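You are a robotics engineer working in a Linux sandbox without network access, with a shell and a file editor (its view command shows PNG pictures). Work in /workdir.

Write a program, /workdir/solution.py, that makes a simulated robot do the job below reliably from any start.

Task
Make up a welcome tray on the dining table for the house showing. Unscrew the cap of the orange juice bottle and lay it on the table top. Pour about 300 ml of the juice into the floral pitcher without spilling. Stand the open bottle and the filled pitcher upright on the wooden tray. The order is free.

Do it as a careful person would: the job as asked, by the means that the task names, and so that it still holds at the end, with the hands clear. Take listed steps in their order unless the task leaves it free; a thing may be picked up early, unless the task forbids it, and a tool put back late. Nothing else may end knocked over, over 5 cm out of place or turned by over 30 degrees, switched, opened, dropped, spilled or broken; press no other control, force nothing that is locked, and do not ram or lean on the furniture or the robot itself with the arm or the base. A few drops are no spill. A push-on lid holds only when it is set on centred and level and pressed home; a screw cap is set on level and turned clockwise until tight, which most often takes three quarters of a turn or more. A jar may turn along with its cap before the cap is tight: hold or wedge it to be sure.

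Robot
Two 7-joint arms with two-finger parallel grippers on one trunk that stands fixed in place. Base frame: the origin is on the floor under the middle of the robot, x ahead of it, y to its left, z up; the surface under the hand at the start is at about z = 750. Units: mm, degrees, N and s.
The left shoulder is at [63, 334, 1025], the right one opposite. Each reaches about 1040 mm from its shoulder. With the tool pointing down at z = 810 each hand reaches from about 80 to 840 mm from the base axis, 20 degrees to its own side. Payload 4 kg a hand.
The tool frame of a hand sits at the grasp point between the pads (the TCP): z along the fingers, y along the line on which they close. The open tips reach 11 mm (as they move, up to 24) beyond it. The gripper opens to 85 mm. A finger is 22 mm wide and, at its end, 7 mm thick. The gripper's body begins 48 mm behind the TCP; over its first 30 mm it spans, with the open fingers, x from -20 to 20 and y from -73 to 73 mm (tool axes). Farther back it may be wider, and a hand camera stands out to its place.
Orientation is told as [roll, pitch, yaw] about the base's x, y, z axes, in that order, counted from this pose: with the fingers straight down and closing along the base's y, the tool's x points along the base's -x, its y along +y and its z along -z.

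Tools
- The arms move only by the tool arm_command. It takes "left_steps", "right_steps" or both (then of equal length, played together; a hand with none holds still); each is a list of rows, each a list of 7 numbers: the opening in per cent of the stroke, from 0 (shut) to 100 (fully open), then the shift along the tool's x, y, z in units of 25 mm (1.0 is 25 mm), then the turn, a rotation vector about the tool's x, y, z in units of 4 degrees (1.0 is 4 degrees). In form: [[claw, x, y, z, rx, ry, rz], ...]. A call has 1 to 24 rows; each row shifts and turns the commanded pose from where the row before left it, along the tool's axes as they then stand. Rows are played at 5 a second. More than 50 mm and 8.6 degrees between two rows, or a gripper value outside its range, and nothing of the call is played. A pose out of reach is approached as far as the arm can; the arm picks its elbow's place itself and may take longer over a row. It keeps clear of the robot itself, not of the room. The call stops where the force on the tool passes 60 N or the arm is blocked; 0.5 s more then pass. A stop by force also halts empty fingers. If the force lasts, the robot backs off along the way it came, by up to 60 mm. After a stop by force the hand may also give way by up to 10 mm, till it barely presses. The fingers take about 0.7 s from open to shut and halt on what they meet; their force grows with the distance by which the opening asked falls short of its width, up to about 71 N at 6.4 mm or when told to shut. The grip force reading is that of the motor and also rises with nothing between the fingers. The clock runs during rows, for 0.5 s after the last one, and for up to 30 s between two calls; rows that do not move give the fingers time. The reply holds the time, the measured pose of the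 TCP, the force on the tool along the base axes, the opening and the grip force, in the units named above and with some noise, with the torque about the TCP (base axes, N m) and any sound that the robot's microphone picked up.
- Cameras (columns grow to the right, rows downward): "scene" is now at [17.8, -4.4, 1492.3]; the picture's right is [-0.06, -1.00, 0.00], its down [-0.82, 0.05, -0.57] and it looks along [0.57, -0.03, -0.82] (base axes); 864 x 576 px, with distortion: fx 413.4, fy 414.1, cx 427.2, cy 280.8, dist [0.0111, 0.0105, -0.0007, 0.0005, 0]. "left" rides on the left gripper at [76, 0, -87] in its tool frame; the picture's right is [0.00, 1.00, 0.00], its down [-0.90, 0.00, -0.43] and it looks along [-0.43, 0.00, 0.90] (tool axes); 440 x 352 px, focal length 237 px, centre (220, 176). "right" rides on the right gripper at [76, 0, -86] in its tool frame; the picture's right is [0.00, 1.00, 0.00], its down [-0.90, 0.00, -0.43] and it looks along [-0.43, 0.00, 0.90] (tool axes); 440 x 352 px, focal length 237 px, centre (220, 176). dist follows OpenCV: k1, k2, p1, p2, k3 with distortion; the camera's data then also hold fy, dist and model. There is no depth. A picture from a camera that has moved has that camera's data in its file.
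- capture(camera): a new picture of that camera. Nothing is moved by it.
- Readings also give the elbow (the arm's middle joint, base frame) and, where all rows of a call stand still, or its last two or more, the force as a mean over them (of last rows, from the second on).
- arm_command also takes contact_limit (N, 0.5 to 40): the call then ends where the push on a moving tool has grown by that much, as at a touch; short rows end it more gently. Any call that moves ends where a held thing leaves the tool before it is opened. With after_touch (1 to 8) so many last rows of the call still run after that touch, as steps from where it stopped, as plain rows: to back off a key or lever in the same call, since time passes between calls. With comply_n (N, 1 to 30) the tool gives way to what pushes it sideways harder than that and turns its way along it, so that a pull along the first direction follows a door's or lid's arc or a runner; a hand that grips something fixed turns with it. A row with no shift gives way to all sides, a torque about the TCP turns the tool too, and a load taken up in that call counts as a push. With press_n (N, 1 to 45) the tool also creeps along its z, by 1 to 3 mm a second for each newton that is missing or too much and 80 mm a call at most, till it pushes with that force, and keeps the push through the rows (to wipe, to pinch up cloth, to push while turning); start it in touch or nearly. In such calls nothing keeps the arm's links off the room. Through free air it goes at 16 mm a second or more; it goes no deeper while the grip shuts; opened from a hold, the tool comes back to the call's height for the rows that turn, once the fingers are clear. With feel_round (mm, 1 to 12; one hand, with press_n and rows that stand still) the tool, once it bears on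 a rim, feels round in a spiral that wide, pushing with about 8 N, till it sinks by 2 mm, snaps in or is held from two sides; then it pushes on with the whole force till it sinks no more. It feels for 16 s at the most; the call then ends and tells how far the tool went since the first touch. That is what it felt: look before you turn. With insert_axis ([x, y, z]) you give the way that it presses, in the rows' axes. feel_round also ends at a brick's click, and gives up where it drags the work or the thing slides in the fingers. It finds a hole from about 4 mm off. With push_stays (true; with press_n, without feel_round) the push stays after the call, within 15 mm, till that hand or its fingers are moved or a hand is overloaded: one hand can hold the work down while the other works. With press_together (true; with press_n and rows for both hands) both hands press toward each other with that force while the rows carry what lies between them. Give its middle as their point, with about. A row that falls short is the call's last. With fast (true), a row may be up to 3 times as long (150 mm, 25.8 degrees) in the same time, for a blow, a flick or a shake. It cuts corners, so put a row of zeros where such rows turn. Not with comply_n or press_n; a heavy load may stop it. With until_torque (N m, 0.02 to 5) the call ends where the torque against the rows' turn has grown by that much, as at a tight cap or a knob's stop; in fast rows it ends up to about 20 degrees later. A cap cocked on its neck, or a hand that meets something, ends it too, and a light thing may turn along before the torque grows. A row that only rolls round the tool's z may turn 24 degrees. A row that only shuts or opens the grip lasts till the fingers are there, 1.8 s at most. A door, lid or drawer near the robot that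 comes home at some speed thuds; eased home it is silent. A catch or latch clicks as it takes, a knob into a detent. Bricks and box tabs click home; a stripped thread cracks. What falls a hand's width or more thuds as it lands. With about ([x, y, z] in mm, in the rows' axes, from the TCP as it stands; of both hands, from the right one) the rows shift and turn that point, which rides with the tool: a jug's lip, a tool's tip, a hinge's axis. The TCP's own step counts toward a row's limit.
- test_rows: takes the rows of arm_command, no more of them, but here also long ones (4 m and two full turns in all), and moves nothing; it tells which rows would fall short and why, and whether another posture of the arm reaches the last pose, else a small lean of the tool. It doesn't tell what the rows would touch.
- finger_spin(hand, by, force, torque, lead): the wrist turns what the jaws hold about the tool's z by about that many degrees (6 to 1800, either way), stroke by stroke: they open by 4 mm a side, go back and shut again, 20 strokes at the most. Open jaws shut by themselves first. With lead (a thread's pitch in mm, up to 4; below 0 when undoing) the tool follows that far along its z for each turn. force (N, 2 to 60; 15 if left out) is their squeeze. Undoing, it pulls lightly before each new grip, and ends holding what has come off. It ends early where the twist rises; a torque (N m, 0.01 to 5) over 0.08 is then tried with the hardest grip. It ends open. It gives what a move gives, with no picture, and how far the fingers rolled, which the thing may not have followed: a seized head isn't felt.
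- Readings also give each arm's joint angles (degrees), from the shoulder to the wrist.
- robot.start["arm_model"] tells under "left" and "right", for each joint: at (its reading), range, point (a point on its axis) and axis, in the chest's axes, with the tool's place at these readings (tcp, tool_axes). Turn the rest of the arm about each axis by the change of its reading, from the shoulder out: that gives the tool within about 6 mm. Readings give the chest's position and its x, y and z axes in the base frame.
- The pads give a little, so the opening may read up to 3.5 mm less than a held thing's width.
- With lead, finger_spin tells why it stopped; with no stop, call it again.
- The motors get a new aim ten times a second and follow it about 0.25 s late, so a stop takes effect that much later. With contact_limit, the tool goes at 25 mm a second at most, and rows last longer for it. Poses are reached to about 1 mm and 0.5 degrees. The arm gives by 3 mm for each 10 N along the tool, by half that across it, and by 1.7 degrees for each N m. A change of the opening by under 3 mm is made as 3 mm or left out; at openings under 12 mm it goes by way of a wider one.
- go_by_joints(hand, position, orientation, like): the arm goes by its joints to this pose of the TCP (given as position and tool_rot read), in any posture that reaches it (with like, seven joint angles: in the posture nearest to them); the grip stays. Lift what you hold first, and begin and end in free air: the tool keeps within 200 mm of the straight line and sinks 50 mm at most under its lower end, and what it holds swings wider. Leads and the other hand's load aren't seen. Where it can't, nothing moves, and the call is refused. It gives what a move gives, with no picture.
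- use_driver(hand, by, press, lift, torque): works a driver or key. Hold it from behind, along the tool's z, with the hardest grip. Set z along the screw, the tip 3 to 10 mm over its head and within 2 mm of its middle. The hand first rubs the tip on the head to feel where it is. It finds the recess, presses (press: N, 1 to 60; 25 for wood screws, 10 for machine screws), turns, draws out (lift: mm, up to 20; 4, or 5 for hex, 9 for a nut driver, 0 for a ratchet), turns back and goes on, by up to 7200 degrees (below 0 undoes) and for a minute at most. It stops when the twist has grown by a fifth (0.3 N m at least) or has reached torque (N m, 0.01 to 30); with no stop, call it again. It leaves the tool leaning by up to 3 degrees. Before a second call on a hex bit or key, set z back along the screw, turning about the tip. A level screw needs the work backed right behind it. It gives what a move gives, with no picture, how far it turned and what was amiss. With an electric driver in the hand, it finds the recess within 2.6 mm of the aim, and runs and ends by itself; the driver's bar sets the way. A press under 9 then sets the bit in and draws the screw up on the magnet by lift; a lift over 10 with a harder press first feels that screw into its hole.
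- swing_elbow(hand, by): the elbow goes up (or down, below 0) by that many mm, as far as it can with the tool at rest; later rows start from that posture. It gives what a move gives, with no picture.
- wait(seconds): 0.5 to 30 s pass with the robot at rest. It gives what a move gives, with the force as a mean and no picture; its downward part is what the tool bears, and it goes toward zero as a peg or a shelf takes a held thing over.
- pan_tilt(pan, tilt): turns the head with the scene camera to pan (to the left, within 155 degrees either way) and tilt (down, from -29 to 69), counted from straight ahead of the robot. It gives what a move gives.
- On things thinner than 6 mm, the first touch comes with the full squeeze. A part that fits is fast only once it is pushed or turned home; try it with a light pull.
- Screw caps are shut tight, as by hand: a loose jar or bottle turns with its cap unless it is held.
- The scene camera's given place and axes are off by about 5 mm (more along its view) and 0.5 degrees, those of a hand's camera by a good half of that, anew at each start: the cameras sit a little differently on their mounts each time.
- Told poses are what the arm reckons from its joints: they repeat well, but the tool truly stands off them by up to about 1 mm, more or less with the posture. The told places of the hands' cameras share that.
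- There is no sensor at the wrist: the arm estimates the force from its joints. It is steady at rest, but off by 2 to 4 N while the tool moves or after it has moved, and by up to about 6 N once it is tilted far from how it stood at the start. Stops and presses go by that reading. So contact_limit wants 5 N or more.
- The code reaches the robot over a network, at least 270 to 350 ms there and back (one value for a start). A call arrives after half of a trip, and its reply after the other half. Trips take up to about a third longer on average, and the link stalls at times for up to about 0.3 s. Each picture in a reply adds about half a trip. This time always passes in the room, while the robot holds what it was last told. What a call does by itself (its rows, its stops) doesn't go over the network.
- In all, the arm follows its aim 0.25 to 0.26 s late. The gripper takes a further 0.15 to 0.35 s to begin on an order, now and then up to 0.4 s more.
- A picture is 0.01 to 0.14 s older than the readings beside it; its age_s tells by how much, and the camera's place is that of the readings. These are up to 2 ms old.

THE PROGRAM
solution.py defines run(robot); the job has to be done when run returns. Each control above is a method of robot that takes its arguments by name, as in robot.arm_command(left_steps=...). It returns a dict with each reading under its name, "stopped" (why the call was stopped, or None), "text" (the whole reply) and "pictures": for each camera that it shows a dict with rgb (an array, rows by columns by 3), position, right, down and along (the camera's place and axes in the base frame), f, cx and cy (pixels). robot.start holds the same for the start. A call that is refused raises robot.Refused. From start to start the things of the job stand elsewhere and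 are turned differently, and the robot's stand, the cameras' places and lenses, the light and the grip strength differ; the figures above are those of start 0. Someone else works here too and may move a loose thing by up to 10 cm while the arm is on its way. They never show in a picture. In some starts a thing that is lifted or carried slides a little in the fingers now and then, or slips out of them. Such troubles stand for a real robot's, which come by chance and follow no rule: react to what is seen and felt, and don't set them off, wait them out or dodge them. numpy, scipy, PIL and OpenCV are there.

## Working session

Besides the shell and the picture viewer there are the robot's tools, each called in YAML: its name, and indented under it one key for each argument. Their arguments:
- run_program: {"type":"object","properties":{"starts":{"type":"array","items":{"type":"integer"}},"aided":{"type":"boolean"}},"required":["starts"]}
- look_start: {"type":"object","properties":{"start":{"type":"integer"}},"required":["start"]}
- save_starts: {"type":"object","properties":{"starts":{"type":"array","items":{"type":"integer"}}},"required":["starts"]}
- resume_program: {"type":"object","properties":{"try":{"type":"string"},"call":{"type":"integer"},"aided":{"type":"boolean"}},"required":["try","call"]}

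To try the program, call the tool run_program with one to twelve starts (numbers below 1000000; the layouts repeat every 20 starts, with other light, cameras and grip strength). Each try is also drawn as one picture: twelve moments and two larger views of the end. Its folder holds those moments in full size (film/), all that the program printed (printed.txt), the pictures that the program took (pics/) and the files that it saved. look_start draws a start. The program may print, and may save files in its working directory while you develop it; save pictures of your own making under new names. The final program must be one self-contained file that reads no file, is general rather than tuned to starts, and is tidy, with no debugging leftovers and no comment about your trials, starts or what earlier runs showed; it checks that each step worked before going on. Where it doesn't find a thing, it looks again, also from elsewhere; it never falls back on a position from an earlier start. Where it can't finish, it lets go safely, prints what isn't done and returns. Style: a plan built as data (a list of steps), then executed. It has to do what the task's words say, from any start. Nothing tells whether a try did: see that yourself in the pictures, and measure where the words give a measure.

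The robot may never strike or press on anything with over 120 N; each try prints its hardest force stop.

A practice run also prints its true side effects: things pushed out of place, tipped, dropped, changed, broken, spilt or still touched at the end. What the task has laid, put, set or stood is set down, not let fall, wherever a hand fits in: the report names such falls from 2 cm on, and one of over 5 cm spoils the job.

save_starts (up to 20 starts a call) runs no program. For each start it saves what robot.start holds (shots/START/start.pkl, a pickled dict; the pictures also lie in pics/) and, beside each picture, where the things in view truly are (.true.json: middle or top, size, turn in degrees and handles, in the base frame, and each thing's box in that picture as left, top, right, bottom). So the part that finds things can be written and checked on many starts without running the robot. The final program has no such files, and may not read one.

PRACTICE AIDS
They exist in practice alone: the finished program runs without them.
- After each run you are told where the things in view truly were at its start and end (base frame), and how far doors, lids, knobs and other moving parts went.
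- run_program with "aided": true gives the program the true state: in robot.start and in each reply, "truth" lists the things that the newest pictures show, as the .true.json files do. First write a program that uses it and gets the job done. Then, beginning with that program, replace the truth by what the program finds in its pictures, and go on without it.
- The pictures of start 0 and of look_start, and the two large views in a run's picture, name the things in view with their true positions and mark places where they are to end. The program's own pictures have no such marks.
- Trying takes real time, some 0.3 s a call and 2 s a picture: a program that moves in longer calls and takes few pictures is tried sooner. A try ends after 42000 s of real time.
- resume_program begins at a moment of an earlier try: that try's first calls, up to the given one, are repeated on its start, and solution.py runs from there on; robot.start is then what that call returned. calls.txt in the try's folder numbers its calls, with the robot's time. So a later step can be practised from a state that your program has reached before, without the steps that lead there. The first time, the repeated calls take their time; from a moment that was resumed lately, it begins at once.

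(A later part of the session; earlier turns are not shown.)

```bash
cd /workdir; for d in 010_start2 010_start7; do echo $d; ls -l --time-style=+%H:%M:%S data/$d/*.png | awk '{n=split($7,a,"/"); printf "%s %s | ", $6, a[n]}'; echo; done; ls -l --time-style=+%H:%M:%S data/010_*/start.pk data/010_*/log.txt | awk '{print $6,$7}' | tr '\n' ' '; grep -h "MOVED\|STOP\|SOUND" data/010_*/log.txt | grep -v "touch\|come off" | cut -c1-260
```

```text
010_start2
01:46:02 007_scene.png | 01:46:11 012_left.png | 01:46:15 014_left.png | 01:46:32 018_scene.png | 01:46:49 023_left.png | 01:46:55 025_left.png | 01:46:59 027_left.png | 01:47:52 039_scene.png | 01:48:07 044_right.png | 01:48:10 046_right.png | 01:48:13 048_right.png | 01:48:15 050_right.png | 01:49:21 063_left.png | 01:49:27 065_left.png | 01:49:30 067_left.png | 01:51:41 075_scene.png | 01:52:44 086_scene.png | 01:53:09 092_left.png | 01:53:10 093_right.png | 02:14:53 097_left.png | 02:28:21 101_right.png | 02:28:53 102_left.png | 02:59:20 106_left.png | 03:18:09 110_right.png | 03:18:47 111_left.png | 03:29:07 115_scene.png | 04:06:18 130_scene.png | 
010_start7
01:46:01 006_scene.png | 01:46:15 012_left.png | 01:46:17 014_left.png | 01:46:19 016_left.png | 01:47:10 032_scene.png | 01:47:26 037_right.png | 01:47:29 039_right.png | 01:47:32 041_right.png | 01:47:34 043_right.png | 01:48:42 055_left.png | 01:48:48 057_left.png | 01:48:52 059_left.png | 01:52:42 078_scene.png | 01:53:07 084_left.png | 01:53:08 085_right.png | 02:25:51 090_left.png | 02:48:33 094_right.png | 02:49:29 095_left.png | 03:29:35 100_left.png | 03:52:13 104_right.png | 03:52:54 105_left.png | 04:23:30 110_left.png | 04:39:53 114_right.png | 04:40:20 115_left.png | 04:44:28 119_scene.png | 05:01:56 135_scene.png | 
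04:36:23 data/010_start1/log.txt 01:45:25 data/010_start1/start.pk 04:06:18 data/010_start2/log.txt 01:45:43 data/010_start2/start.pk 04:36:50 data/010_start4/log.txt 01:45:43 data/010_start4/start.pk 04:35:21 data/010_start5/log.txt 01:45:26 data/010_start5/start.pk 04:44:12 data/010_start6/log.txt 01:45:25 data/010_start6/start.pk 05:01:56 data/010_start7/log.txt 01:45:43 data/010_start7/start.pk 04:57:40 data/010_start8/log.txt 01:45:42 data/010_start8/start.pk 04:49:03 data/010_start9/log.txt 01:45:25 data/010_start9/start.pk   13 t=34 arm_co l p=[391 -99 980] w=47.4/0 F=[-2.1  1.2  2.3] T=[-1.2 -1.7  1.8] MOVED pitcher [ 455. -133.  843. -115.    0.] -> [ 504. -105.  843. -116.    0.]
```

```bash
cd /workdir; tail -42 data/010_start2/log.txt | cut -c1-170; grep -h "held" data/010_*/log.txt | sed 's/.*held //' | awk -F'[][]' '{n=split($2,a," "); m=0; for(i=1;i<=n;i++){v=a[i]<0?-a[i]:a[i]; if(v>m)m=v}; if(m>4.5) print}' | head -30
```

```text
  97 capture left
  98 t=249 arm_co r p=[612 278 964] w=67.7/30 F=[-1.7 -2.1 -5.7] T=[2.5 0.4 0.6] held bottle off=[ 1.3 -0.1  0.3] tilt=51
  99 t=253 arm_co r p=[619 271 963] w=67.7/30 F=[ 0.1 -4.4 -7.7] T=[ 7.6 -1.3  1.7] held bottle off=[ 1.6 -0.1 -0.1] tilt=0
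  100 t=256 wait r p=[619 272 963] w=67.7/30 F=[-0.1 -4.3 -8.3] T=[ 8.3 -2.1  1.7] held bottle off=[ 2.1  0.1 -0.1] tilt=0
  101 capture right
level 93.0 0.6849752
  102 capture left
tilt 84.5 of 660: 208 0
  103 t=263 arm_co r p=[606 286 962] w=67.7/31 F=[ 0.5 -2.5 -6.7] T=[5.6 0.4 2.1] held bottle off=[ 1.4 -0.  -0.3] tilt=64
  104 t=268 arm_co r p=[605 286 990] w=67.7/31 F=[-0.4 -1.7 -6. ] T=[ 3.  -1.6  1.1] held bottle off=[ 1.6  0.4 -0.4] tilt=87
  105 t=274 wait r p=[605 286 990] w=67.7/31 F=[-0.5 -1.6 -5.8] T=[ 3.  -1.7  0.6] held bottle off=[ 1.6  0.4 -0.1] tilt=87
  106 capture left
  107 t=279 arm_co r p=[613 277 964] w=67.7/30 F=[-0.8 -3.4 -5.8] T=[4.7 0.9 3. ] held bottle off=[ 1.4  0.1 -3.7] tilt=51
  108 t=283 arm_co r p=[619 272 962] w=67.7/30 F=[ 0.6 -3.6 -5.6] T=[ 3.1 -0.6  2.5] held bottle off=[ 1.2  0.5 -3.7] tilt=0
  109 t=286 wait r p=[619 272 962] w=67.7/30 F=[ 0.5 -4.5 -6.9] T=[ 5.9 -2.3  3.7] held bottle off=[ 1.   0.6 -3.6] tilt=0
  110 capture right
level 75.5 0.60143626
  111 capture left
tilt 87.2 of 660: 295 0
286 s: find the tray, the pitcher and the bottle
  112 t=291 go_by_ l p=[ 390  465 1102] w=67.7/0 F=[ 0.7  1.1 -1.2] T=[ 0.2  0.  -0.8]
  113 t=294 go_by_ l p=[ 290  501 1180] w=67.7/0 F=[ 1.6 -0.5 -1.3] T=[ 2.1  1.3 -0.2]
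  114 t=295 pan_ti r p=[619 272 962] w=67.7/29 F=[ 0.5 -2.4 -6.1] T=[2.6 0.1 2.2] held bottle off=[ 1.2  0.6 -3.9] tilt=0
  115 capture scene
295 s: stand the bottle on the tray
  116 t=297 arm_co r p=[619 272 962] w=67.7/30 F=[ 0.3 -2.3 -6. ] T=[2.5 0.3 2.1] held bottle off=[ 1.1  0.5 -3.9] tilt=0
  117 t=298 arm_co r p=[582 234 962] w=67.7/30 F=[ 0.7 -2.5 -5.5] T=[3.3 0.7 1.6] held bottle off=[ 1.9  0.1 -9.7] tilt=1
  118 t=300 arm_co r p=[546 193 958] w=67.7/31 F=[ 0.2 -2.3 -5. ] T=[ 2.1 -0.5  0.1] held bottle off=[ 2.   0.5 -9. ] tilt=1
  119 t=302 arm_co r p=[545 194 895] w=67.7/30 F=[-0.1 -2.3 -3.5] T=[1.8 1.7 1.6] held bottle off=[ 1.2  0.  -9.4] tilt=1
  120 t=306 arm_co r p=[547 195 875] w=67.7/30 F=[-0.9 -2.1 -3.7] T=[ 3.6 -3.3  0.9] STOP stopped in row 16 (right hand): touch held bottle off=[ 1.  -0.1 -9.1] tilt=0
  121 t=308 arm_co r p=[546 195 875] w=67.7/30 F=[-0.5 -2.4 -3. ] T=[ 2.7 -2.9  1.6] STOP stopped in row 7 (right hand): touch held bottle off=[ 1.1 -0.1 -9.2] tilt=0
  122 t=310 arm_co r p=[546 195 874] w=85.1/0 F=[-1.2 -2.2 -2.3] T=[ 2.8 -1.   0.4]
  123 t=312 arm_co r p=[500 168 887] w=85.1/0 F=[-0.4 -2.  -2.2] T=[ 1.7 -1.9  0.9]
  124 t=313 arm_co r p=[452 142 897] w=85.1/0 F=[ 0.3 -2.4 -1.2] T=[3.9 0.4 2.9]
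313 s: find the tray, the pitcher and the bottle
  125 t=314 go_by_ l p=[ 290  500 1180] w=67.7/0 F=[-0.2 -0.1  0.2] T=[0.8 0.  0.3]
  126 t=319 go_by_ r p=[455  54 992] w=85.1/0 F=[-0.4 -1.9 -1.9] T=[ 7.   1.  -0.2]
  127 t=323 go_by_ r p=[ 508 -211 1077] w=85.1/0 F=[ 1.8 -0.5 -1.5] T=[0.5 3.2 0.6]
  128 t=326 go_by_ r p=[ 290 -500 1180] w=85.1/0 F=[ 0.7  1.  -1.2] T=[-0.6  0.1  0.6]
  129 t=328 pan_ti r p=[ 290 -500 1180] w=85.1/0 F=[ 0.5  1.1 -1.4] T=[-0.5 -0.1  0.5]
  130 capture scene
Done.
q=[44.3, 38.3, 64.1, 76.7, -33.9, 85.3, -153.7]
bottle off=[-3.1 -1.  -7.8] tilt=80
bottle off=[-2.9 -0.3 -7.3] tilt=93
bottle off=[-2.6 -0.6 -7.1] tilt=93
bottle off=[ -7.   -0.6 -11.3] tilt=57
bottle off=[ -7.1  -0.3 -12. ] tilt=2
bottle off=[ -6.9  -0.1 -11.9] tilt=2
bottle off=[ -6.9  -0.2 -11.9] tilt=2
bottle off=[ -7.1   0.2 -11.5] tilt=2
bottle off=[ -7.3  -0.1 -12.1] tilt=2
bottle off=[ -6.9  -0.7 -11.8] tilt=3
bottle off=[ -8.3  -0.4 -14.9] tilt=2
bottle off=[ -8.1  -0.4 -15.6] tilt=2
bottle off=[ -8.    0.2 -15.6] tilt=2
bottle off=[ 0.9  0.3 -6.1] tilt=0
bottle off=[ 1.2  0.3 -5.6] tilt=0
bottle off=[ 0.9  0.  -5.4] tilt=0
bottle off=[ 1.   0.2 -6.1] tilt=0
bottle off=[ 1.8  0.3 -6.2] tilt=0
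bottle off=[ 1.9 -0.1 -5.5] tilt=0
bottle off=[ 1.4 -0.6 -6.5] tilt=0
q=[41.5, 33.7, 44.5, 74.3, -23.2, 81.1, -166.3]
bottle off=[ 1.9  0.1 -9.7] tilt=1
bottle off=[ 2.   0.5 -9. ] tilt=1
bottle off=[ 1.2  0.  -9.4] tilt=1
bottle off=[ 1.  -0.1 -9.1] tilt=0
bottle off=[ 1.1 -0.1 -9.2] tilt=0
q=[74.7, 43.1, 85.9, 88.3, -42.6, 88.1, -166.7]
cap off=[ 0.4  0.6 -6.8] tilt=0
cap off=[ 0.4  0.2 -7.1] tilt=0
```

```bash
cd /workdir; ls; ls data dev keep; wc -l dev/*.py; cat dev/build.sh
```

```text
data
dev
keep
pics
runs
shots
solution.py
start0
v
data:
007_start0
007_start3
010_start1
010_start2
010_start4
010_start5
010_start6
010_start7
010_start8
010_start9

dev:
__pycache__
build.sh
elb.py
k0.py
lib.py
lv.py
main.py
mk.sh
mock.py
mont.py
p1_base.py
p2_see.py
p3_plan.py
p4_job.py
rect.py
room.py
t1.py
wrap.py

keep:
r006
    28 dev/elb.py
    15 dev/k0.py
    91 dev/lib.py
    22 dev/lv.py
   958 dev/main.py
    88 dev/mock.py
    11 dev/mont.py
   270 dev/p1_base.py
    48 dev/p2_see.py
   330 dev/p3_plan.py
   310 dev/p4_job.py
    23 dev/rect.py
    11 dev/room.py
    20 dev/t1.py
    68 dev/wrap.py
  2293 total
#!/bin/sh
cd /workdir/dev; cat p1_base.py p2_see.py p3_plan.py p4_job.py > main.py
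```

```bash
cd /workdir; cat dev/p1_base.py dev/p2_see.py
```

```text
"""Make up a welcome tray: pitcher onto the tray, cap off, 300 ml poured, bottle onto the tray.

Units are mm, degrees, N and ml, in the robot's base frame. A pose is a 4 x 4 matrix. A place is
[x, y, z, yaw] of the middle of a thing's foot; the pitcher's yaw points along its handle.
"""
from collections import Counter, namedtuple

import cv2
import numpy as np
from scipy.spatial.transform import Rotation

# ---------------------------------------------------------------- the things and the robot

TABLE_Z = 750.0
SERVING = 300.0

TRAY_HALF = np.array([230.0, 155.0])
TRAY_WALL, TRAY_FLOOR, TRAY_SIDE, TRAY_END = 11.0, 9.0, 42.0, 62.0

RIM_Z, RIM_RADIUS, RIM_FLARE = 186.0, 63.0, 17.0

MOUTH_Z, MOUTH_RADIUS, LABEL_TOP, BOTTLE_HALF = 233.0, 16.0, 132.0, 37.0
CAP_TOP, CAP_HEIGHT, CAP_RADIUS = 236.0, 15.0, 20.5

# Each thing as upright rounded boxes: middle along its x, half length, half width, rounding, top.
SOLIDS = {
    "tray": [(0, 230, 155, 0, TRAY_SIDE), (224, 6, 155, 0, TRAY_END), (-224, 6, 155, 0, TRAY_END)],
    "pitcher": [(0, 0, 0, 64, RIM_Z), (0, 0, 0, 74, 130), (75, 35, 0, 8, 172), (-52, 0, 0, 31, RIM_Z)],
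    "bottle": [(0, 17, 17, 20, 165), (0, 0, 0, 30, 195), (0, 0, 0, 22, CAP_TOP)],
    "cap": [(0, 0, 0, 21, CAP_HEIGHT)],
}
# Each thing as balls (x, y, z, radius), for when it is carried.
BALLS = {
    "pitcher": [(0, 0, 72, 75), (0, 0, 160, 68), (-58, 0, 175, 28), (92, 0, 145, 26), (92, 0, 85, 26)],
    "bottle": [(0, 0, z, 41) for z in (25, 65, 105, 135)] + [(0, 0, 175, 30), (0, 0, 198, 21), (0, 0, 218, 19)],
    "cap": [(0, 0, 8, 21)],
}
# The hand as balls in the tool frame: body, camera, wrist module, knuckles and fingers.
HAND_BALLS = np.array(
    [(0, 0, -75, 34), (0, 0, -115, 42), (0, 0, -160, 44), (-40, 0, -98, 24), (82, 0, -98, 25)]
    + [(72, y, -148, 27) for y in (-24, 24)]
    + [(0, s * y, z, r) for s in (-1, 1) for y, z, r in ((56, -72, 24), (56, -40, 22), (47, -3, 15))], float)

STROKE = 85.2
UPPER_ARM, FOREARM, WRIST_TO_TCP = 420.8, 314.4, 309.5
JOINT_RESERVE = np.array([[12, 8, 12, 22, 12, 8, 12], [12, 8, 12, 6, 12, 8, 12]], float).T
# An arm with a full bottle as masses (kg) at elbow, wrist and TCP, and what its shoulder holds without sagging (N m).
LOADED_MASSES, SHOULDER_TORQUE = np.array([1.79, 2.09, 1.73]), 33.4
# The arms stay within this box, clear of the table top, the walls and the chairs.
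ROOM = np.array([[-260, -950, TABLE_Z], [1080, 685, 2200]], float)
# The head on its mast and the two arms' columns, as balls.
TRUNK = np.array([(-45, 0, z, 55) for z in range(800, 1500, 100)] + [(0, 0, 1500, 100)]
                 + [(60, y, z, 55) for y in (-330, 330) for z in (790, 870, 950)], float)


class Trouble(Exception):
    """A step did not go as planned."""


# ---------------------------------------------------------------- poses

def turn(axis, degrees):
    """Turn about the x, y or z axis; an array of angles gives an array of poses."""
    angle = np.radians(degrees)
    i, j = {"x": (1, 2), "y": (2, 0), "z": (0, 1)}[axis]
    pose = np.tile(np.eye(4), np.shape(angle) + (1, 1))
    pose[..., i, i] = pose[..., j, j] = np.cos(angle)
    pose[..., j, i], pose[..., i, j] = np.sin(angle), -np.sin(angle)
    return pose


def shift(x=0.0, y=0.0, z=0.0):
    offset = np.stack(np.broadcast_arrays(x, y, z), -1)
    pose = np.tile(np.eye(4), offset.shape[:-1] + (1, 1))
    pose[..., :3, 3] = offset
    return pose


def raised(pose, by):
    return shift(z=by) @ pose


def standing(place):
    x, y, z, yaw = np.moveaxis(np.asarray(place, float), -1, 0)
    return shift(x, y, z) @ turn("z", yaw)


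def place_of(pose):
    yaw = np.degrees(np.arctan2(pose[..., 1, 0], pose[..., 0, 0]))
    return np.concatenate([pose[..., :3, 3], yaw[..., None]], -1)


def aim(heading, dip, roll=0.0):
    """Tool pointing along the heading, dipped below level; with no roll its camera is on top."""
    return turn("z", heading) @ turn("y", 90 + np.asarray(dip)) @ turn("z", 180 + np.asarray(roll))


def apply(pose, points):
    return points @ np.swapaxes(pose[..., :3, :3], -1, -2) + pose[..., None, :3, 3]


def chain(*poses):
    """Waypoints (routes, points, 4, 4) from poses, each single or one a route."""
    return np.stack(np.broadcast_arrays(*[np.reshape(p, (-1, 4, 4)) for p in poses]), 1)


def rotation_vector(rotation):
    flat = Rotation.from_matrix(rotation.reshape(-1, 3, 3)).as_rotvec(degrees=True)
    return flat.reshape(rotation.shape[:-2] + (3,))


def sweep(waypoints, step, angle, eased=False):
    """The poses along straight moves through the waypoints, without the first one."""
    poses = []
    for k in range(waypoints.shape[1] - 1):
        first, last = waypoints[:, k], waypoints[:, k + 1]
        way = last[:, :3, 3] - first[:, :3, 3]
        spin = rotation_vector(np.swapaxes(first[:, :3, :3], 1, 2) @ last[:, :3, :3])
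        count = int(max(length(way).max() / step, length(spin).max() / angle)) + 1
        for share in np.arange(1, count + 1) / count:
            share = share * share * (3 - 2 * share) if eased else share
            pose = first.copy()
            pose[:, :3, :3] = first[:, :3, :3] @ Rotation.from_rotvec(spin * share, degrees=True).as_matrix()
            pose[:, :3, 3] += way * share
            poses.append(pose)
    return np.stack(poses, 1)


def length(vectors):
    return np.sqrt(np.einsum("...i,...i", vectors, vectors))


def unit(vectors):
    return vectors / np.maximum(length(vectors), 1e-9)[..., None]


def wrap(degrees, period=360.0):
    return (degrees + period / 2) % period - period / 2


def apart(first, second):
    """Level distance between places."""
    return length(np.asarray(first)[..., :2] - np.asarray(second)[..., :2])


def balls_at(pose, balls):
    centres = apply(pose, balls[..., :3])
    return np.concatenate([centres, np.broadcast_to(balls[..., 3:], centres.shape[:-1] + (1,))], -1)


# ---------------------------------------------------------------- kinematics

class Arm:
    """One arm's geometry. All methods work on many postures at once."""

    def __init__(self, name, start):
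        model = start["arm_model"][name]
        self.name, self.side = name, 1 if name == "left" else -1
        chest = np.array(start["chest position"], float)
        self.at = np.array(model["at"], float)
        self.points, self.axes = np.array(model["point"]) + chest, unit(np.array(model["axis"], float))
        self.limits = np.array(model["range"]) + JOINT_RESERVE * [1, -1]
        self.tool = shift(*(np.array(model["tcp"]) + chest))
        self.tool[:3, :3] = Rotation.from_matrix(np.transpose(model["tool_axes"])).as_matrix()
        self.shoulder = np.array([*self.points[0, :2], self.points[1, 2]])

    def forward(self, postures):
        """Tool pose, and a point on each joint's axis with that axis."""
        pose = np.tile(np.eye(4), postures.shape[:-1] + (1, 1))
        angles = np.radians(postures - self.at)[..., None, None]
        points, axes = [], []
        for k, (point, axis) in enumerate(zip(self.points, self.axes)):
            points.append(pose[..., :3, :3] @ point + pose[..., :3, 3])
            axes.append(pose[..., :3, :3] @ axis)
            twist = np.zeros((4, 4))
            twist[:3, :3], twist[:3, 3] = np.cross(np.eye(3), axis), np.cross(point, axis)
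            angle = angles[..., k, :, :]
            pose = pose @ (np.eye(4) + np.sin(angle) * twist + (1 - np.cos(angle)) * (twist @ twist))
        return pose @ self.tool, np.stack(points, -2), np.stack(axes, -2)

    def to_wrist(self, poses):
        return poses[..., :3, 3] - WRIST_TO_TCP * poses[..., :3, 2] - self.shoulder

    def in_reach(self, poses):
        distance = length(self.to_wrist(poses))
        return (distance > 275) & (distance < 718)

    def postures(self, poses, swivel, flipped):
        """Postures for the poses, with the elbow swung outward from straight up by the swivel."""
        wrist = self.to_wrist(poses)
        distance, along = length(wrist)[:, None], unit(wrist)
        up = unit([0, 0, 1] - along * along[:, 2:])
        swivel = np.radians(swivel)[:, None]
        across = up * np.cos(swivel) + self.side * np.cross(up, along) * np.sin(swivel)
        foot = (UPPER_ARM ** 2 - FOREARM ** 2 + distance ** 2) / (2 * distance)
        elbow = along * foot + across * np.sqrt(np.maximum(UPPER_ARM ** 2 - foot ** 2, 1.0))
        frame, angles = np.tile(np.eye(4), (len(poses), 1, 1)), []
        for link, reverse in ((elbow, elbow[:, 0] < -np.abs(elbow[:, 1])), (wrist - elbow, False),
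                              (poses[:, :3, 2], flipped)):
            x, y, z = np.einsum("nij,ni->jn", frame[:, :3, :3], unit(link))
            sign = np.where(reverse, -1, 1)
            angles += [np.degrees(np.arctan2(sign * y, sign * x)), sign * np.degrees(np.arccos(z.clip(-1, 1)))]
            frame = frame @ turn("z", angles[-2]) @ turn("y", angles[-1])
        angles.append(wrap(place_of(np.swapaxes(frame, 1, 2) @ poses)[:, 3] + 180))
        side = self.side
        return self.follow(np.stack(angles, 1) * [-side, 1, side, 1, side, 1, side], chain(poses))[:, 0]

    def follow(self, postures, path):
        """The postures along a path, by the least joint motion, as the robot itself moves."""
        passed = []
        for goal in np.swapaxes(path, 0, 1):
            for _ in range(2):
                pose, points, axes = self.forward(postures)
                jacobian = np.concatenate([np.cross(axes, pose[:, None, :3, 3] - points) / 1000, axes], 2)
                spin = np.cross(pose[:, :3, :3], goal[:, :3, :3], axis=1).sum(2) / 2
                error = np.concatenate([(goal - pose)[:, :3, 3] / 1000, spin], 1)[..., None]
                square = np.swapaxes(jacobian, 1, 2) @ jacobian + 1e-5 * np.eye(6)
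                postures = postures + np.degrees(jacobian @ np.linalg.solve(square, error))[..., 0]
            passed.append(postures)
        return np.stack(passed, 1)

    def reserve(self, postures):
        """Degrees left to a joint's working limit or a locked wrist; five stand for one N m left to the shoulder."""
        pose, points, axes = self.forward(postures)
        masses = np.stack([points[..., 3, :], points[..., 5, :], pose[..., :3, 3]], -2) - self.shoulder
        torque = 9.81e-3 * np.abs(np.cross(LOADED_MASSES @ masses, axes[..., 1, :])[..., 2])
        angles = np.minimum(postures - self.limits[:, 0], self.limits[:, 1] - postures).min(-1)
        wrist = np.hypot(np.abs(postures[..., 4]) - 90, postures[..., 5]) - 22
        return np.min([angles, wrist, 5 * (SHOULDER_TORQUE - torque)], 0)

    def balls(self, postures):
        """The whole arm as balls, from the shoulder to the fingers."""
        pose, points, _ = self.forward(postures)
        joints = [points[..., 1, :], points[..., 3, :], points[..., 5, :], pose[..., :3, 3]]
        links = [(0, share, 54) for share in np.linspace(0, 1, 7)]
        links += [(1, share, 50) for share in np.linspace(0.2, 1, 5)] + [(2, 0.17, 48), (2, 0.34, 46)]
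        centres = np.stack([joints[k] + (joints[k + 1] - joints[k]) * share for k, share, _ in links], -2)
        radii = np.broadcast_to([[radius] for _, _, radius in links], centres.shape[:-1] + (1,))
        return np.concatenate([np.concatenate([centres, radii], -1), balls_at(pose, HAND_BALLS)], -2)


# ---------------------------------------------------------------- clearances

def gap_to_things(balls, places):
    """Least free space between the balls (..., ball, 4) and the things at these places."""
    gap = np.full(balls.shape[:-2], np.inf)
    for name, place in places.items():
        x, y, z = np.moveaxis(apply(np.linalg.inv(standing(place)), balls[..., :3]), -1, 0)
        for middle, half_x, half_y, rounding, top in SOLIDS[name]:
            beside = np.hypot(np.maximum(np.abs(x - middle) - half_x, 0), np.maximum(np.abs(y) - half_y, 0))
            distance = np.hypot(np.maximum(beside - rounding, 0), np.maximum(z - top, 0))
            gap = np.minimum(gap, (distance - balls[..., 3]).min(-1))
    return gap


def gap_to_room(balls):
    inside = np.minimum(balls[..., :3] - ROOM[0], ROOM[1] - balls[..., :3]).min(-1)
    return (inside - balls[..., 3]).min(-1)


def gap_to_balls(balls, others):
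    own, other = balls[..., :3], others[:, :3]
    square = (length(own) ** 2)[..., None] + length(other) ** 2 - 2 * own @ other.T
    return ((np.sqrt(np.maximum(square, 0)) - others[:, 3]).min(-1) - balls[..., 3]).min(-1)


def room_on_tray(tray, points):
    """How far the points lie inside the tray's walls."""
    local = apply(np.linalg.inv(standing(tray)), np.asarray(points, float)[..., None, :3])[..., 0, :2]
    return (TRAY_HALF - TRAY_WALL - np.abs(local)).min(-1)


# ---------------------------------------------------------------- seeing

REMAINING = np.array([(62, 70, 75, 79, 83.1, 87.1, 90, 93, 96), (870, 783, 699, 583, 446, 314, 213, 125, 60)], float)


class View:
    """A picture with its camera."""

    def __init__(self, picture, rig, camera):
        self.picture, self.camera = picture, camera
        self.position = np.array(picture["position"], float)
        self.axes = np.array([picture["right"], picture["down"], picture["along"]], float)
        self.focal = np.array([picture["f"], picture.get("fy", picture["f"])])
        self.centre = np.array([picture["cx"], picture["cy"]]) - 0.5
        self.distortion = picture.get("dist", np.zeros(5))
        self.logs = np.log(np.asarray(picture["rgb"], np.float32) + 8)

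    def project(self, points):
        local = (points - self.position) @ self.axes.T
        x, y = np.moveaxis(local[..., :2] / np.maximum(local[..., 2:], 5), -1, 0)
        k1, k2, p1, p2, k3 = self.distortion
        square = np.minimum(x * x + y * y, 3)
        gain = 1 + square * (k1 + square * (k2 + square * k3))
        x, y = x * gain + 2 * p1 * x * y + p2 * (square + 2 * x * x), y * gain + p1 * (square + 2 * y * y) + 2 * p2 * x * y
        return np.stack([x, y], -1) * self.focal + self.centre

    def sample(self, image, points):
        pixels = self.project(points).astype(np.float32)
        flat = pixels.reshape(-1, pixels.shape[-2], 2)
        return cv2.remap(image, flat, None, cv2.INTER_LINEAR).reshape(pixels.shape[:-1] + image.shape[2:])


def content_of(view, bottle):
    orange = cv2.GaussianBlur(view.logs[..., 0] - view.logs[..., 2], (0, 0), 0.8)
    levels = np.arange(15, 180, 0.5)
    depth = np.interp(levels, [148, 165, 200], [36, 32.5, 17.5])
    points = np.stack(np.broadcast_arrays(depth[:, None], np.linspace(-13, 13, 14), levels[:, None]), -1)
    seen = np.median(view.sample(orange, apply(bottle, points)), 1).clip(0.1, 0.9)
    drop = seen[:-6] - seen[6:]
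    level = levels[3 + np.argmax(drop - 0.001 * levels[3:-3] * -1)]
    print("level", level, drop.max())
    return 467 + (level - 96) * 4.96


def juice_in(view, pitcher):
    return 0
```

```bash
cd /workdir; cat dev/p3_plan.py
```

```text
# ---------------------------------------------------------------- the controls

class Rig:
    """The robot's controls in terms of poses."""

    def __init__(self, robot):
        self.robot, self.reading = robot, robot.start
        self.arms = {hand: Arm(hand, robot.start) for hand in ("left", "right")}
        self.opening = dict.fromkeys(self.arms, STROKE)

    def call(self, control, **arguments):
        """Runs a control; tells why it stopped early, if it did."""
        try:
            self.reading = getattr(self.robot, control)(**arguments)
        except self.robot.Refused as refusal:
            raise Trouble(f"{control} was refused: {refusal}") from refusal
        return self.reading["stopped"]

    def pose(self, hand):
        pose = shift(*self.reading[hand + "_position"])
        angles = self.reading[hand + "_tool_rot"]
        pose[:3, :3] = Rotation.from_euler("xyz", angles, degrees=True).as_matrix() * [-1, 1, -1]
        return pose

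    def posture(self, hand):
        return np.array(self.reading[hand + "_joint angles"], float)

    def balls(self, hand):
        return self.arms[hand].balls(self.posture(hand))

    def grips(self, hand, widest):
        """Whether the jaws press on something, and it is no wider than that."""
        return 2 < self.reading[hand + "_grip_width"] < widest and self.reading[hand + "_grip_force"] > 5

    def view(self, camera):
        picture = self.robot.capture(camera=camera)["pictures"][camera]
        return View(picture, self, camera)

    def play(self, hand, poses, **limits):
        """Sends up to 24 poses as one call's rows."""
        steps = np.linalg.inv(np.concatenate([[self.pose(hand)], poses[:-1]])) @ poses
        claw = np.full(len(poses), 100 * self.opening[hand] / STROKE)
        rows = np.column_stack([claw, steps[:, :3, 3] / 25, rotation_vector(steps[:, :3, :3]) / 4])
        return self.call("arm_command", **{hand + "_steps": rows.round(4).tolist()}, **limits)

    def follow(self, hand, poses, **limits):
        """Plays the poses and makes sure that the hand got there."""
        for part in np.array_split(poses, (len(poses) + 23) // 24):
            stopped = self.play(hand, part, **limits)
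            error = np.linalg.inv(part[-1]) @ self.pose(hand)
            if stopped or length(error[:3, 3]) > 10 or length(rotation_vector(error[:3, :3])) > 4:
                raise Trouble(f"the {hand} hand did not get through: {stopped or 'it fell short'}")

    def move(self, hand, *waypoints, pace=1.0, **limits):
        """Straight moves through the waypoints, each begun and ended softly."""
        for waypoint in waypoints:
            for stage in sweep(chain(self.pose(hand), waypoint), 23 * 30 * pace, 23 * 5 * pace)[0]:
                self.follow(hand, sweep(chain(self.pose(hand), stage), 30 * pace, 5 * pace, eased=True)[0], **limits)

    def sink(self, hand, depth):
        """Lowers the hand slowly by up to the depth; tells whether it met something."""
        poses = raised(self.pose(hand), -np.linspace(0, depth, 25)[1:])
        return bool(self.play(hand, poses, contact_limit=7))

    def grip(self, hand, opening):
        self.opening[hand] = opening
        self.play(hand, self.pose(hand)[None])

    def travel(self, hand, postures):
        """Takes the arm through the postures by its joints, in pieces short enough to keep to that way."""
        for goal in postures:
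            first = self.posture(hand)
            pieces = int(np.ceil(np.max((np.abs(goal - first) - 2) / [40, 40, 50, 50, 80, 70, 400])))
            for posture in np.linspace(first, goal, pieces + 1)[1:]:
                pose = self.arms[hand].forward(posture)[0]
                angles = Rotation.from_matrix(pose[:3, :3] * [-1, 1, -1]).as_euler("xyz", degrees=True)
                stopped = self.call("go_by_joints", hand=hand, position=pose[:3, 3].tolist(),
                                    orientation=angles.tolist(), like=posture.tolist())
                if stopped or np.abs(self.posture(hand) - posture).max() > 25:
                    raise Trouble(f"the {hand} arm did not get through: {stopped or 'it took another posture'}")


# ---------------------------------------------------------------- planning

CARRY_Z = TABLE_Z + TRAY_END + 30
LANDING = 30.0
# Grips are tool poses in the thing's frame.
SIDE_GRIP = shift(-4, 0, 100) @ aim(0, 12)
CAP_GRIP = shift(z=CAP_HEIGHT + 9) @ aim(0, 90)
# How wide the jaws open and how far they shut, the most they read on a good hold, and how far back the hand
# stops to look. The bottle's thin wall takes only a light squeeze.
Hold = namedtuple("Hold", "opening squeeze widest standoffs")
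BY_RIM, BY_BODY, BY_TOP = Hold(47, 0, 14, (120, 50)), Hold(STROKE, 64, 76, (150, 68)), Hold(68, 28, 46, (120, 55))
# What a hand holds.
Load = namedtuple("Load", "name grip hold")
# Tilt of the bottle; how far its lip then is short of the pitcher's axis and above the rim.
POUR_PATH = np.array([(0, 150, 145), (30, 95, 118), (55, 40, 80), (68, 20, 50), (80, 20, 37), (98, 18, 30)], float)
CAMERA_ON_HAND = (76.0, 0.0, -87.0)

# A stretch of a route: waypoints, the things to keep clear of, the balls of a load in the tool frame, its cost.
Leg = namedtuple("Leg", "waypoints places load cost", defaults=[None, 0.0])
# The chosen draw, the posture it begins in and the waypoints of each leg.
Route = namedtuple("Route", "hand draw posture legs cost")


def without(places, *names):
    return {name: place for name, place in places.items() if name not in names}


def load_balls(name, grips):
    return balls_at(np.linalg.inv(grips), np.array(BALLS[name], float))


def excused(margins, enough):
    """Margins along routes, with a shortfall at the very beginning forgiven over the first stretch."""
    fading = np.interp(np.arange(margins.shape[1]), [3, 8], [1, 0])
    return margins + (enough - margins[:, :1]).clip(0) * fading


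def cheapest(routes, purpose):
    routes = [route for route in routes if route]
    if not routes:
        raise Trouble(f"there is no free way to {purpose}")
    return min(routes, key=lambda route: route.cost)


def tilted_bottle(pitcher, heading, way, tilt):
    """The bottle's pose on the pouring path; it tips to the hand's right (way 1) or left (way -1)."""
    short, above = (np.interp(tilt, POUR_PATH[:, 0], POUR_PATH[:, k]) for k in (1, 2))
    lip = shift(*pitcher[:3]) @ turn("z", heading - 90 * way) @ shift(-short, 0, RIM_Z + above)
    return lip @ turn("y", tilt) @ shift(-MOUTH_RADIUS, 0, -MOUTH_Z) @ turn("z", 90 * way)


class Planner:
    """Draws many routes for a move and picks the best one that the arm can follow freely."""

    DRAWS, BATCH = 6000, 120

    def __init__(self, rig):
        self.rig, self.random = rig, np.random.default_rng(1)
        self.on_table = [rig.pose(hand)[:2, 3] for hand in rig.arms]

    def draw(self, low, high, share=1.0):
        """Even draws; all but the given share of them are zero."""
        return self.random.uniform(low, high, self.DRAWS) * (self.random.random(self.DRAWS) < share)

    def either(self, *values):
        return self.random.choice(values, self.DRAWS)

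    def other_arm(self, hand):
        return self.rig.balls("left" if hand == "right" else "right")[4:]

    def gaps(self, hand, postures, places, obstacles, load=None):
        """Least free space around the arm and its load."""
        balls, obstacles = self.rig.arms[hand].balls(postures)[..., 4:, :], np.concatenate([TRUNK, obstacles])
        gaps = [gap_to_things(balls, places), gap_to_room(balls), gap_to_balls(balls, obstacles) - 10]
        if load is not None:
            gaps += [gap_to_things(load, without(places, "tray", "cap")), gap_to_balls(load, obstacles)]
        return np.min(gaps, 0)

    def choose(self, hand, legs, from_here=False, obstacles=None):
        """The best route, begun in the present posture or in any; None if there is none."""
        arm, count = self.rig.arms[hand], self.DRAWS
        obstacles = self.other_arm(hand) if obstacles is None else obstacles
        cost = np.zeros(count) + sum(leg.cost for leg in legs)
        legs = [Leg(np.broadcast_to(way, (count,) + way.shape[1:]), places,
                    None if load is None else np.broadcast_to(load, (count,) + load.shape[-2:]))
                for way, places, load, _ in legs]
        usable = np.isfinite(cost) & np.all([arm.in_reach(leg.waypoints[:, from_here:]).all(1) for leg in legs], 0)
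        order = np.flatnonzero(usable)[np.argsort(cost[usable])][:15 * self.BATCH]
        best = None
        for number, begin in enumerate(range(0, len(order), self.BATCH)):
            rows = order[begin:begin + self.BATCH]
            if best and (number > 3 or best.cost < cost[rows[0]] + 0.3):
                break
            if from_here:
                first = np.tile(self.rig.posture(hand), (len(rows), 1))
            else:
                first = arm.postures(legs[0].waypoints[rows, 0], self.draw(-25, 60)[rows], self.either(False, True)[rows])
            reserve, gap, postures = arm.reserve(first) + 99 * from_here, np.full(len(rows), 99.0), first
            for stage, leg in enumerate(legs):
                going = (reserve > 0) & (gap > 8)
                rows, first, reserve, gap, postures = (a[going] for a in (rows, first, reserve, gap, postures))
                if len(rows):
                    path = sweep(leg.waypoints[rows], 45, 14)
                    passed = arm.follow(postures, path)
                    load = None if leg.load is None else balls_at(path, leg.load[rows, None])
                    jump = np.abs(np.diff(passed, axis=1, prepend=postures[:, None])).max(-1)
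                    gaps = self.gaps(hand, passed, leg.places, obstacles, load)
                    reserves = np.minimum(arm.reserve(passed), 36 - jump)
                    if from_here and stage == 0:
                        gaps, reserves = excused(gaps, 25), excused(reserves, 8)
                    gap, reserve = np.minimum(gap, gaps.min(1)), np.minimum(reserve, reserves.min(1))
                    postures = passed[:, -1]
            total = cost[rows] + 3 * (1 - reserve / 15).clip(0) ** 2 + 5 * (1 - gap / 50).clip(0) ** 2
            for k in np.flatnonzero((reserve > 0) & (gap > 8)):
                if best is None or total[k] < best.cost:
                    best = Route(hand, rows[k], first[k], [leg.waypoints[rows[k]] for leg in legs], total[k])
        return best

    def passage(self, hand, goal, places):
        """Postures that lead the empty hand to the goal posture, joint by joint."""
        first, shares = self.rig.posture(hand), np.linspace(0, 1, 16)[:, None]
        for spread in (np.zeros(1), np.linspace(5, 30, 150), np.linspace(30, 60, 400)):
            vias = ((first + goal) / 2 + self.random.normal(0, spread[:, None], (len(spread), 7)))[:, None]
            path = np.concatenate([first + (vias - first) * shares, vias + (goal - vias) * shares], 1)
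            gaps = self.gaps(hand, path, places, self.other_arm(hand))
            ramp = 6 * np.arange(32) - 3
            needed = np.minimum(np.minimum(gaps[0, 0] + ramp, gaps[0, -1] + ramp[::-1]), 50)
            free = (gaps >= needed).all(1) & (self.rig.arms[hand].reserve(vias[:, 0]) > -5)
            if free.any():
                return [vias[np.argmax(free), 0], goal] if spread.any() else [goal]
        raise Trouble(f"there is no free way for the {hand} arm")

    def tray_spots(self, name, places):
        """Places on the tray's floor: well inside, the pitcher at one end, the bottle away from it."""
        half = TRAY_HALF - TRAY_WALL - (95 if name == "pitcher" else 60)
        along, across = self.draw(-half[0], half[0]), self.draw(-half[1], half[1])
        points = apply(standing(places["tray"]), np.column_stack([along, across, np.full(self.DRAWS, TRAY_FLOOR)]))
        spots = np.column_stack([points, self.draw(-180, 180)])
        cost = 2 * (1 - room_on_tray(places["tray"], spots) / 120).clip(0)
        if name == "bottle":
            spots[:, 3] = self.draw(-10, 130)
            return spots, cost + (200 - apart(spots, places["pitcher"])).clip(0) / 30
        handle = room_on_tray(places["tray"], apply(standing(spots), np.array([[118.0, 0, 0]]))[:, 0])
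        reach, other_end = (apart(at, self.rig.arms["right"].shoulder) for at in (spots, 2 * places["tray"] - spots))
        cost += (90 - np.abs(along)).clip(0) / 30 + (reach - 900).clip(0) / 30 + (other_end - reach).clip(0) / 60
        return spots, np.where(handle > 15, cost, np.inf)

    def table_spots(self, name, places):
        """Places on the table between and a little beyond where things were found, well away from them."""
        low, high = np.min(self.on_table, 0), np.max(self.on_table, 0)
        points = np.column_stack([self.draw(low[0] + 40, high[0] + 120), self.draw(low[1], high[1])])
        foot = np.column_stack([points, np.full((self.DRAWS, 2), [TABLE_Z, BALLS[name][0][3]])])
        gap = gap_to_things(foot[:, None], without(places, name))
        cost = np.where(gap > 35, 2 * (1 - gap / 120).clip(0) + (400 - points[:, 0]).clip(0) / 40, np.inf)
        return np.column_stack([foot[:, :3], self.draw(-180, 180)]), cost

    def serving_spots(self, places):
        """Places for the bottle, on the tray or the table, where the left hand reaches its cap."""
        (spots, cost), (others, other_cost) = self.tray_spots("bottle", places), self.table_spots("bottle", places)
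        spots[::2, :3], cost[::2] = others[::2, :3], other_cost[::2]
        return spots, cost + (apart(spots, self.rig.arms["left"].shoulder) - 530).clip(0) / 10

    def carry(self, name, start, grips, goals, places):
        """The leg that takes a thing up, across by a point on or off the line, and to just over the goals."""
        top, over = np.array(np.broadcast_to(start, goals.shape)), goals.copy()
        top[:, 2], over[:, 2] = np.maximum(top[:, 2], CARRY_Z), np.maximum(over[:, 2], CARRY_Z)
        over[:, 3] = top[:, 3] + wrap(over[:, 3] - top[:, 3])
        via = (top + over) / 2
        via[:, 2] = top[:, 2]
        over[:, 2] += self.draw(0, 1) * (top[:, 2] - over[:, 2])
        via += self.draw(0, 1, 0.5)[:, None] * self.random.normal(0, 1, via.shape) * [170, 170, 0, 35]
        poses = chain(*map(standing, (start, top, via, over)), raised(standing(goals), LANDING))
        effort = (apart(top, via) + apart(via, over)) / 600 + np.abs(over[:, 3] - top[:, 3]) / 150
        return Leg(poses @ np.reshape(grips, (-1, 1, 4, 4)), without(places, name), load_balls(name, grips), effort)

    def delivery(self, name, start, grips, spots, places):
        """The legs that carry a thing to one of the spots and draw the hand back."""
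        goals, cost = spots
        end = standing(goals) @ grips
        back = Leg(chain(end, end @ shift(z=-120)), without(places, name), cost=cost)
        return [self.carry(name, start, grips, goals, places), back]

    def pouring(self, start, grip, places):
        """The legs that bring the held bottle beside the pitcher and tip it, with their headings and ways."""
        heading, way = self.draw(-20, 130), self.either(-1, 1)
        poses = chain(*[tilted_bottle(places["pitcher"], heading, way, tilt) for tilt in POUR_PATH[:, 0]])
        carry = self.carry("bottle", start, grip, place_of(poses[:, 0]), places)
        over_spout = (1 - np.abs(wrap(heading + 90 * way - places["pitcher"][3], 180)) / 50).clip(0)
        legs = [carry._replace(waypoints=carry.waypoints[:, :4]), Leg(poses @ grip, carry.places, cost=2 * over_spout)]
        return legs, np.column_stack([heading, way])

    def to_serving_place(self, start, grip, places):
        """The legs that carry the bottle to a spot where it can be opened, and on from there to pour."""
        spots, cost = self.serving_spots(places)
        carry = self.carry("bottle", start, grip, spots, places)
        onward, _ = self.pouring(spots + [0, 0, LANDING, 0], grip, places)
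        return [carry._replace(cost=carry.cost + cost)] + onward

    def side_approach(self, start, places):
        grasp = standing(start) @ SIDE_GRIP
        before = grasp @ shift(z=-BY_BODY.standoffs[0])
        return Leg(chain(raised(before, 160), before, grasp), without(places, "bottle"))

    def fetch_from_side(self, places, onward):
        """The route that brings the right hand to a face of the bottle and on through the onward legs, or None."""
        start = places["bottle"] + self.either(0, 90, 180, 270)[:, None] * [0, 0, 0, 1]
        return self.choose("right", [self.side_approach(start, places)] + onward(start))

    def handy_spots(self, places):
        """A spot where the right hand can take the bottle and go on to pour, in the bottle's four turns."""
        spots, cost = self.serving_spots(places)
        cost += apart(spots, places["bottle"]) / 300
        legs = [self.side_approach(spots, places)._replace(cost=cost)] + self.pouring(spots, SIDE_GRIP, places)[0]
        spot = spots[cheapest([self.choose("right", legs)], "pour").draw]
        return spot + self.either(0, 90, 180, 270)[:, None] * [0, 0, 0, 1], 0.0

    def fetch_from_above(self, name, spots, places):
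        """The route of either hand that takes the pitcher by its rim, or the bottle by its top, to one of the spots."""
        routes = []
        for hand in self.rig.arms:
            lean = self.draw(0, 35, 0.6)
            if name == "pitcher":
                on_rim = turn("z", self.either(-1, 1) * self.draw(45, 110)) @ shift(RIM_RADIUS - 3, 0, RIM_Z - 3)
                grips = on_rim @ aim(180, 90 - RIM_FLARE, self.either(-90, 90)) @ turn("y", lean)
            else:
                grips = shift(z=CAP_TOP - 12) @ aim(self.draw(-180, 180), 90 - lean)
            grasp = standing(places[name]) @ grips
            approach = Leg(chain(grasp @ shift(z=-120), grasp), without(places, name), cost=lean / 20)
            routes.append(self.choose(hand, [approach] + self.delivery(name, places[name], grips, spots, places)))
        return cheapest(routes, f"fetch the {name}")

    def unscrewing(self, places):
        """The route that brings the left hand down on the cap with room to turn it; None if it is out of reach."""
        grasp = standing(places["bottle"]) @ shift(z=CAP_TOP - CAP_HEIGHT) @ turn("z", self.draw(-180, 180)) @ CAP_GRIP
        way = chain(grasp @ shift(z=-BY_TOP.standoffs[0]), grasp, grasp @ turn("z", -80), grasp @ turn("z", -160))
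        links = self.other_arm("left")[:-len(HAND_BALLS)]
        return self.choose("left", [Leg(way, without(places, "bottle"))], obstacles=links)

    def watching(self, side, places, obstacles):
        """The route to a pose from which the left camera looks down into the pitcher from the given side."""
        height, lean = self.draw(165, 240), self.draw(2, 30)
        eye = shift(*places["pitcher"][:3]) @ turn("z", side + self.draw(-60, 60)) @ shift(25, 0, RIM_Z + height)
        sight = aim(180, np.degrees(np.arctan2(height + 150, 25)), self.draw(-180, 180))
        pose = eye @ sight @ turn("y", lean) @ np.linalg.inv(shift(*CAMERA_ON_HAND))
        leg = Leg(chain(pose, pose), places, cost=height / 100 + np.abs(lean - 14) / 20)
        return cheapest([self.choose("left", [leg], obstacles=obstacles)], "look into the pitcher")
```

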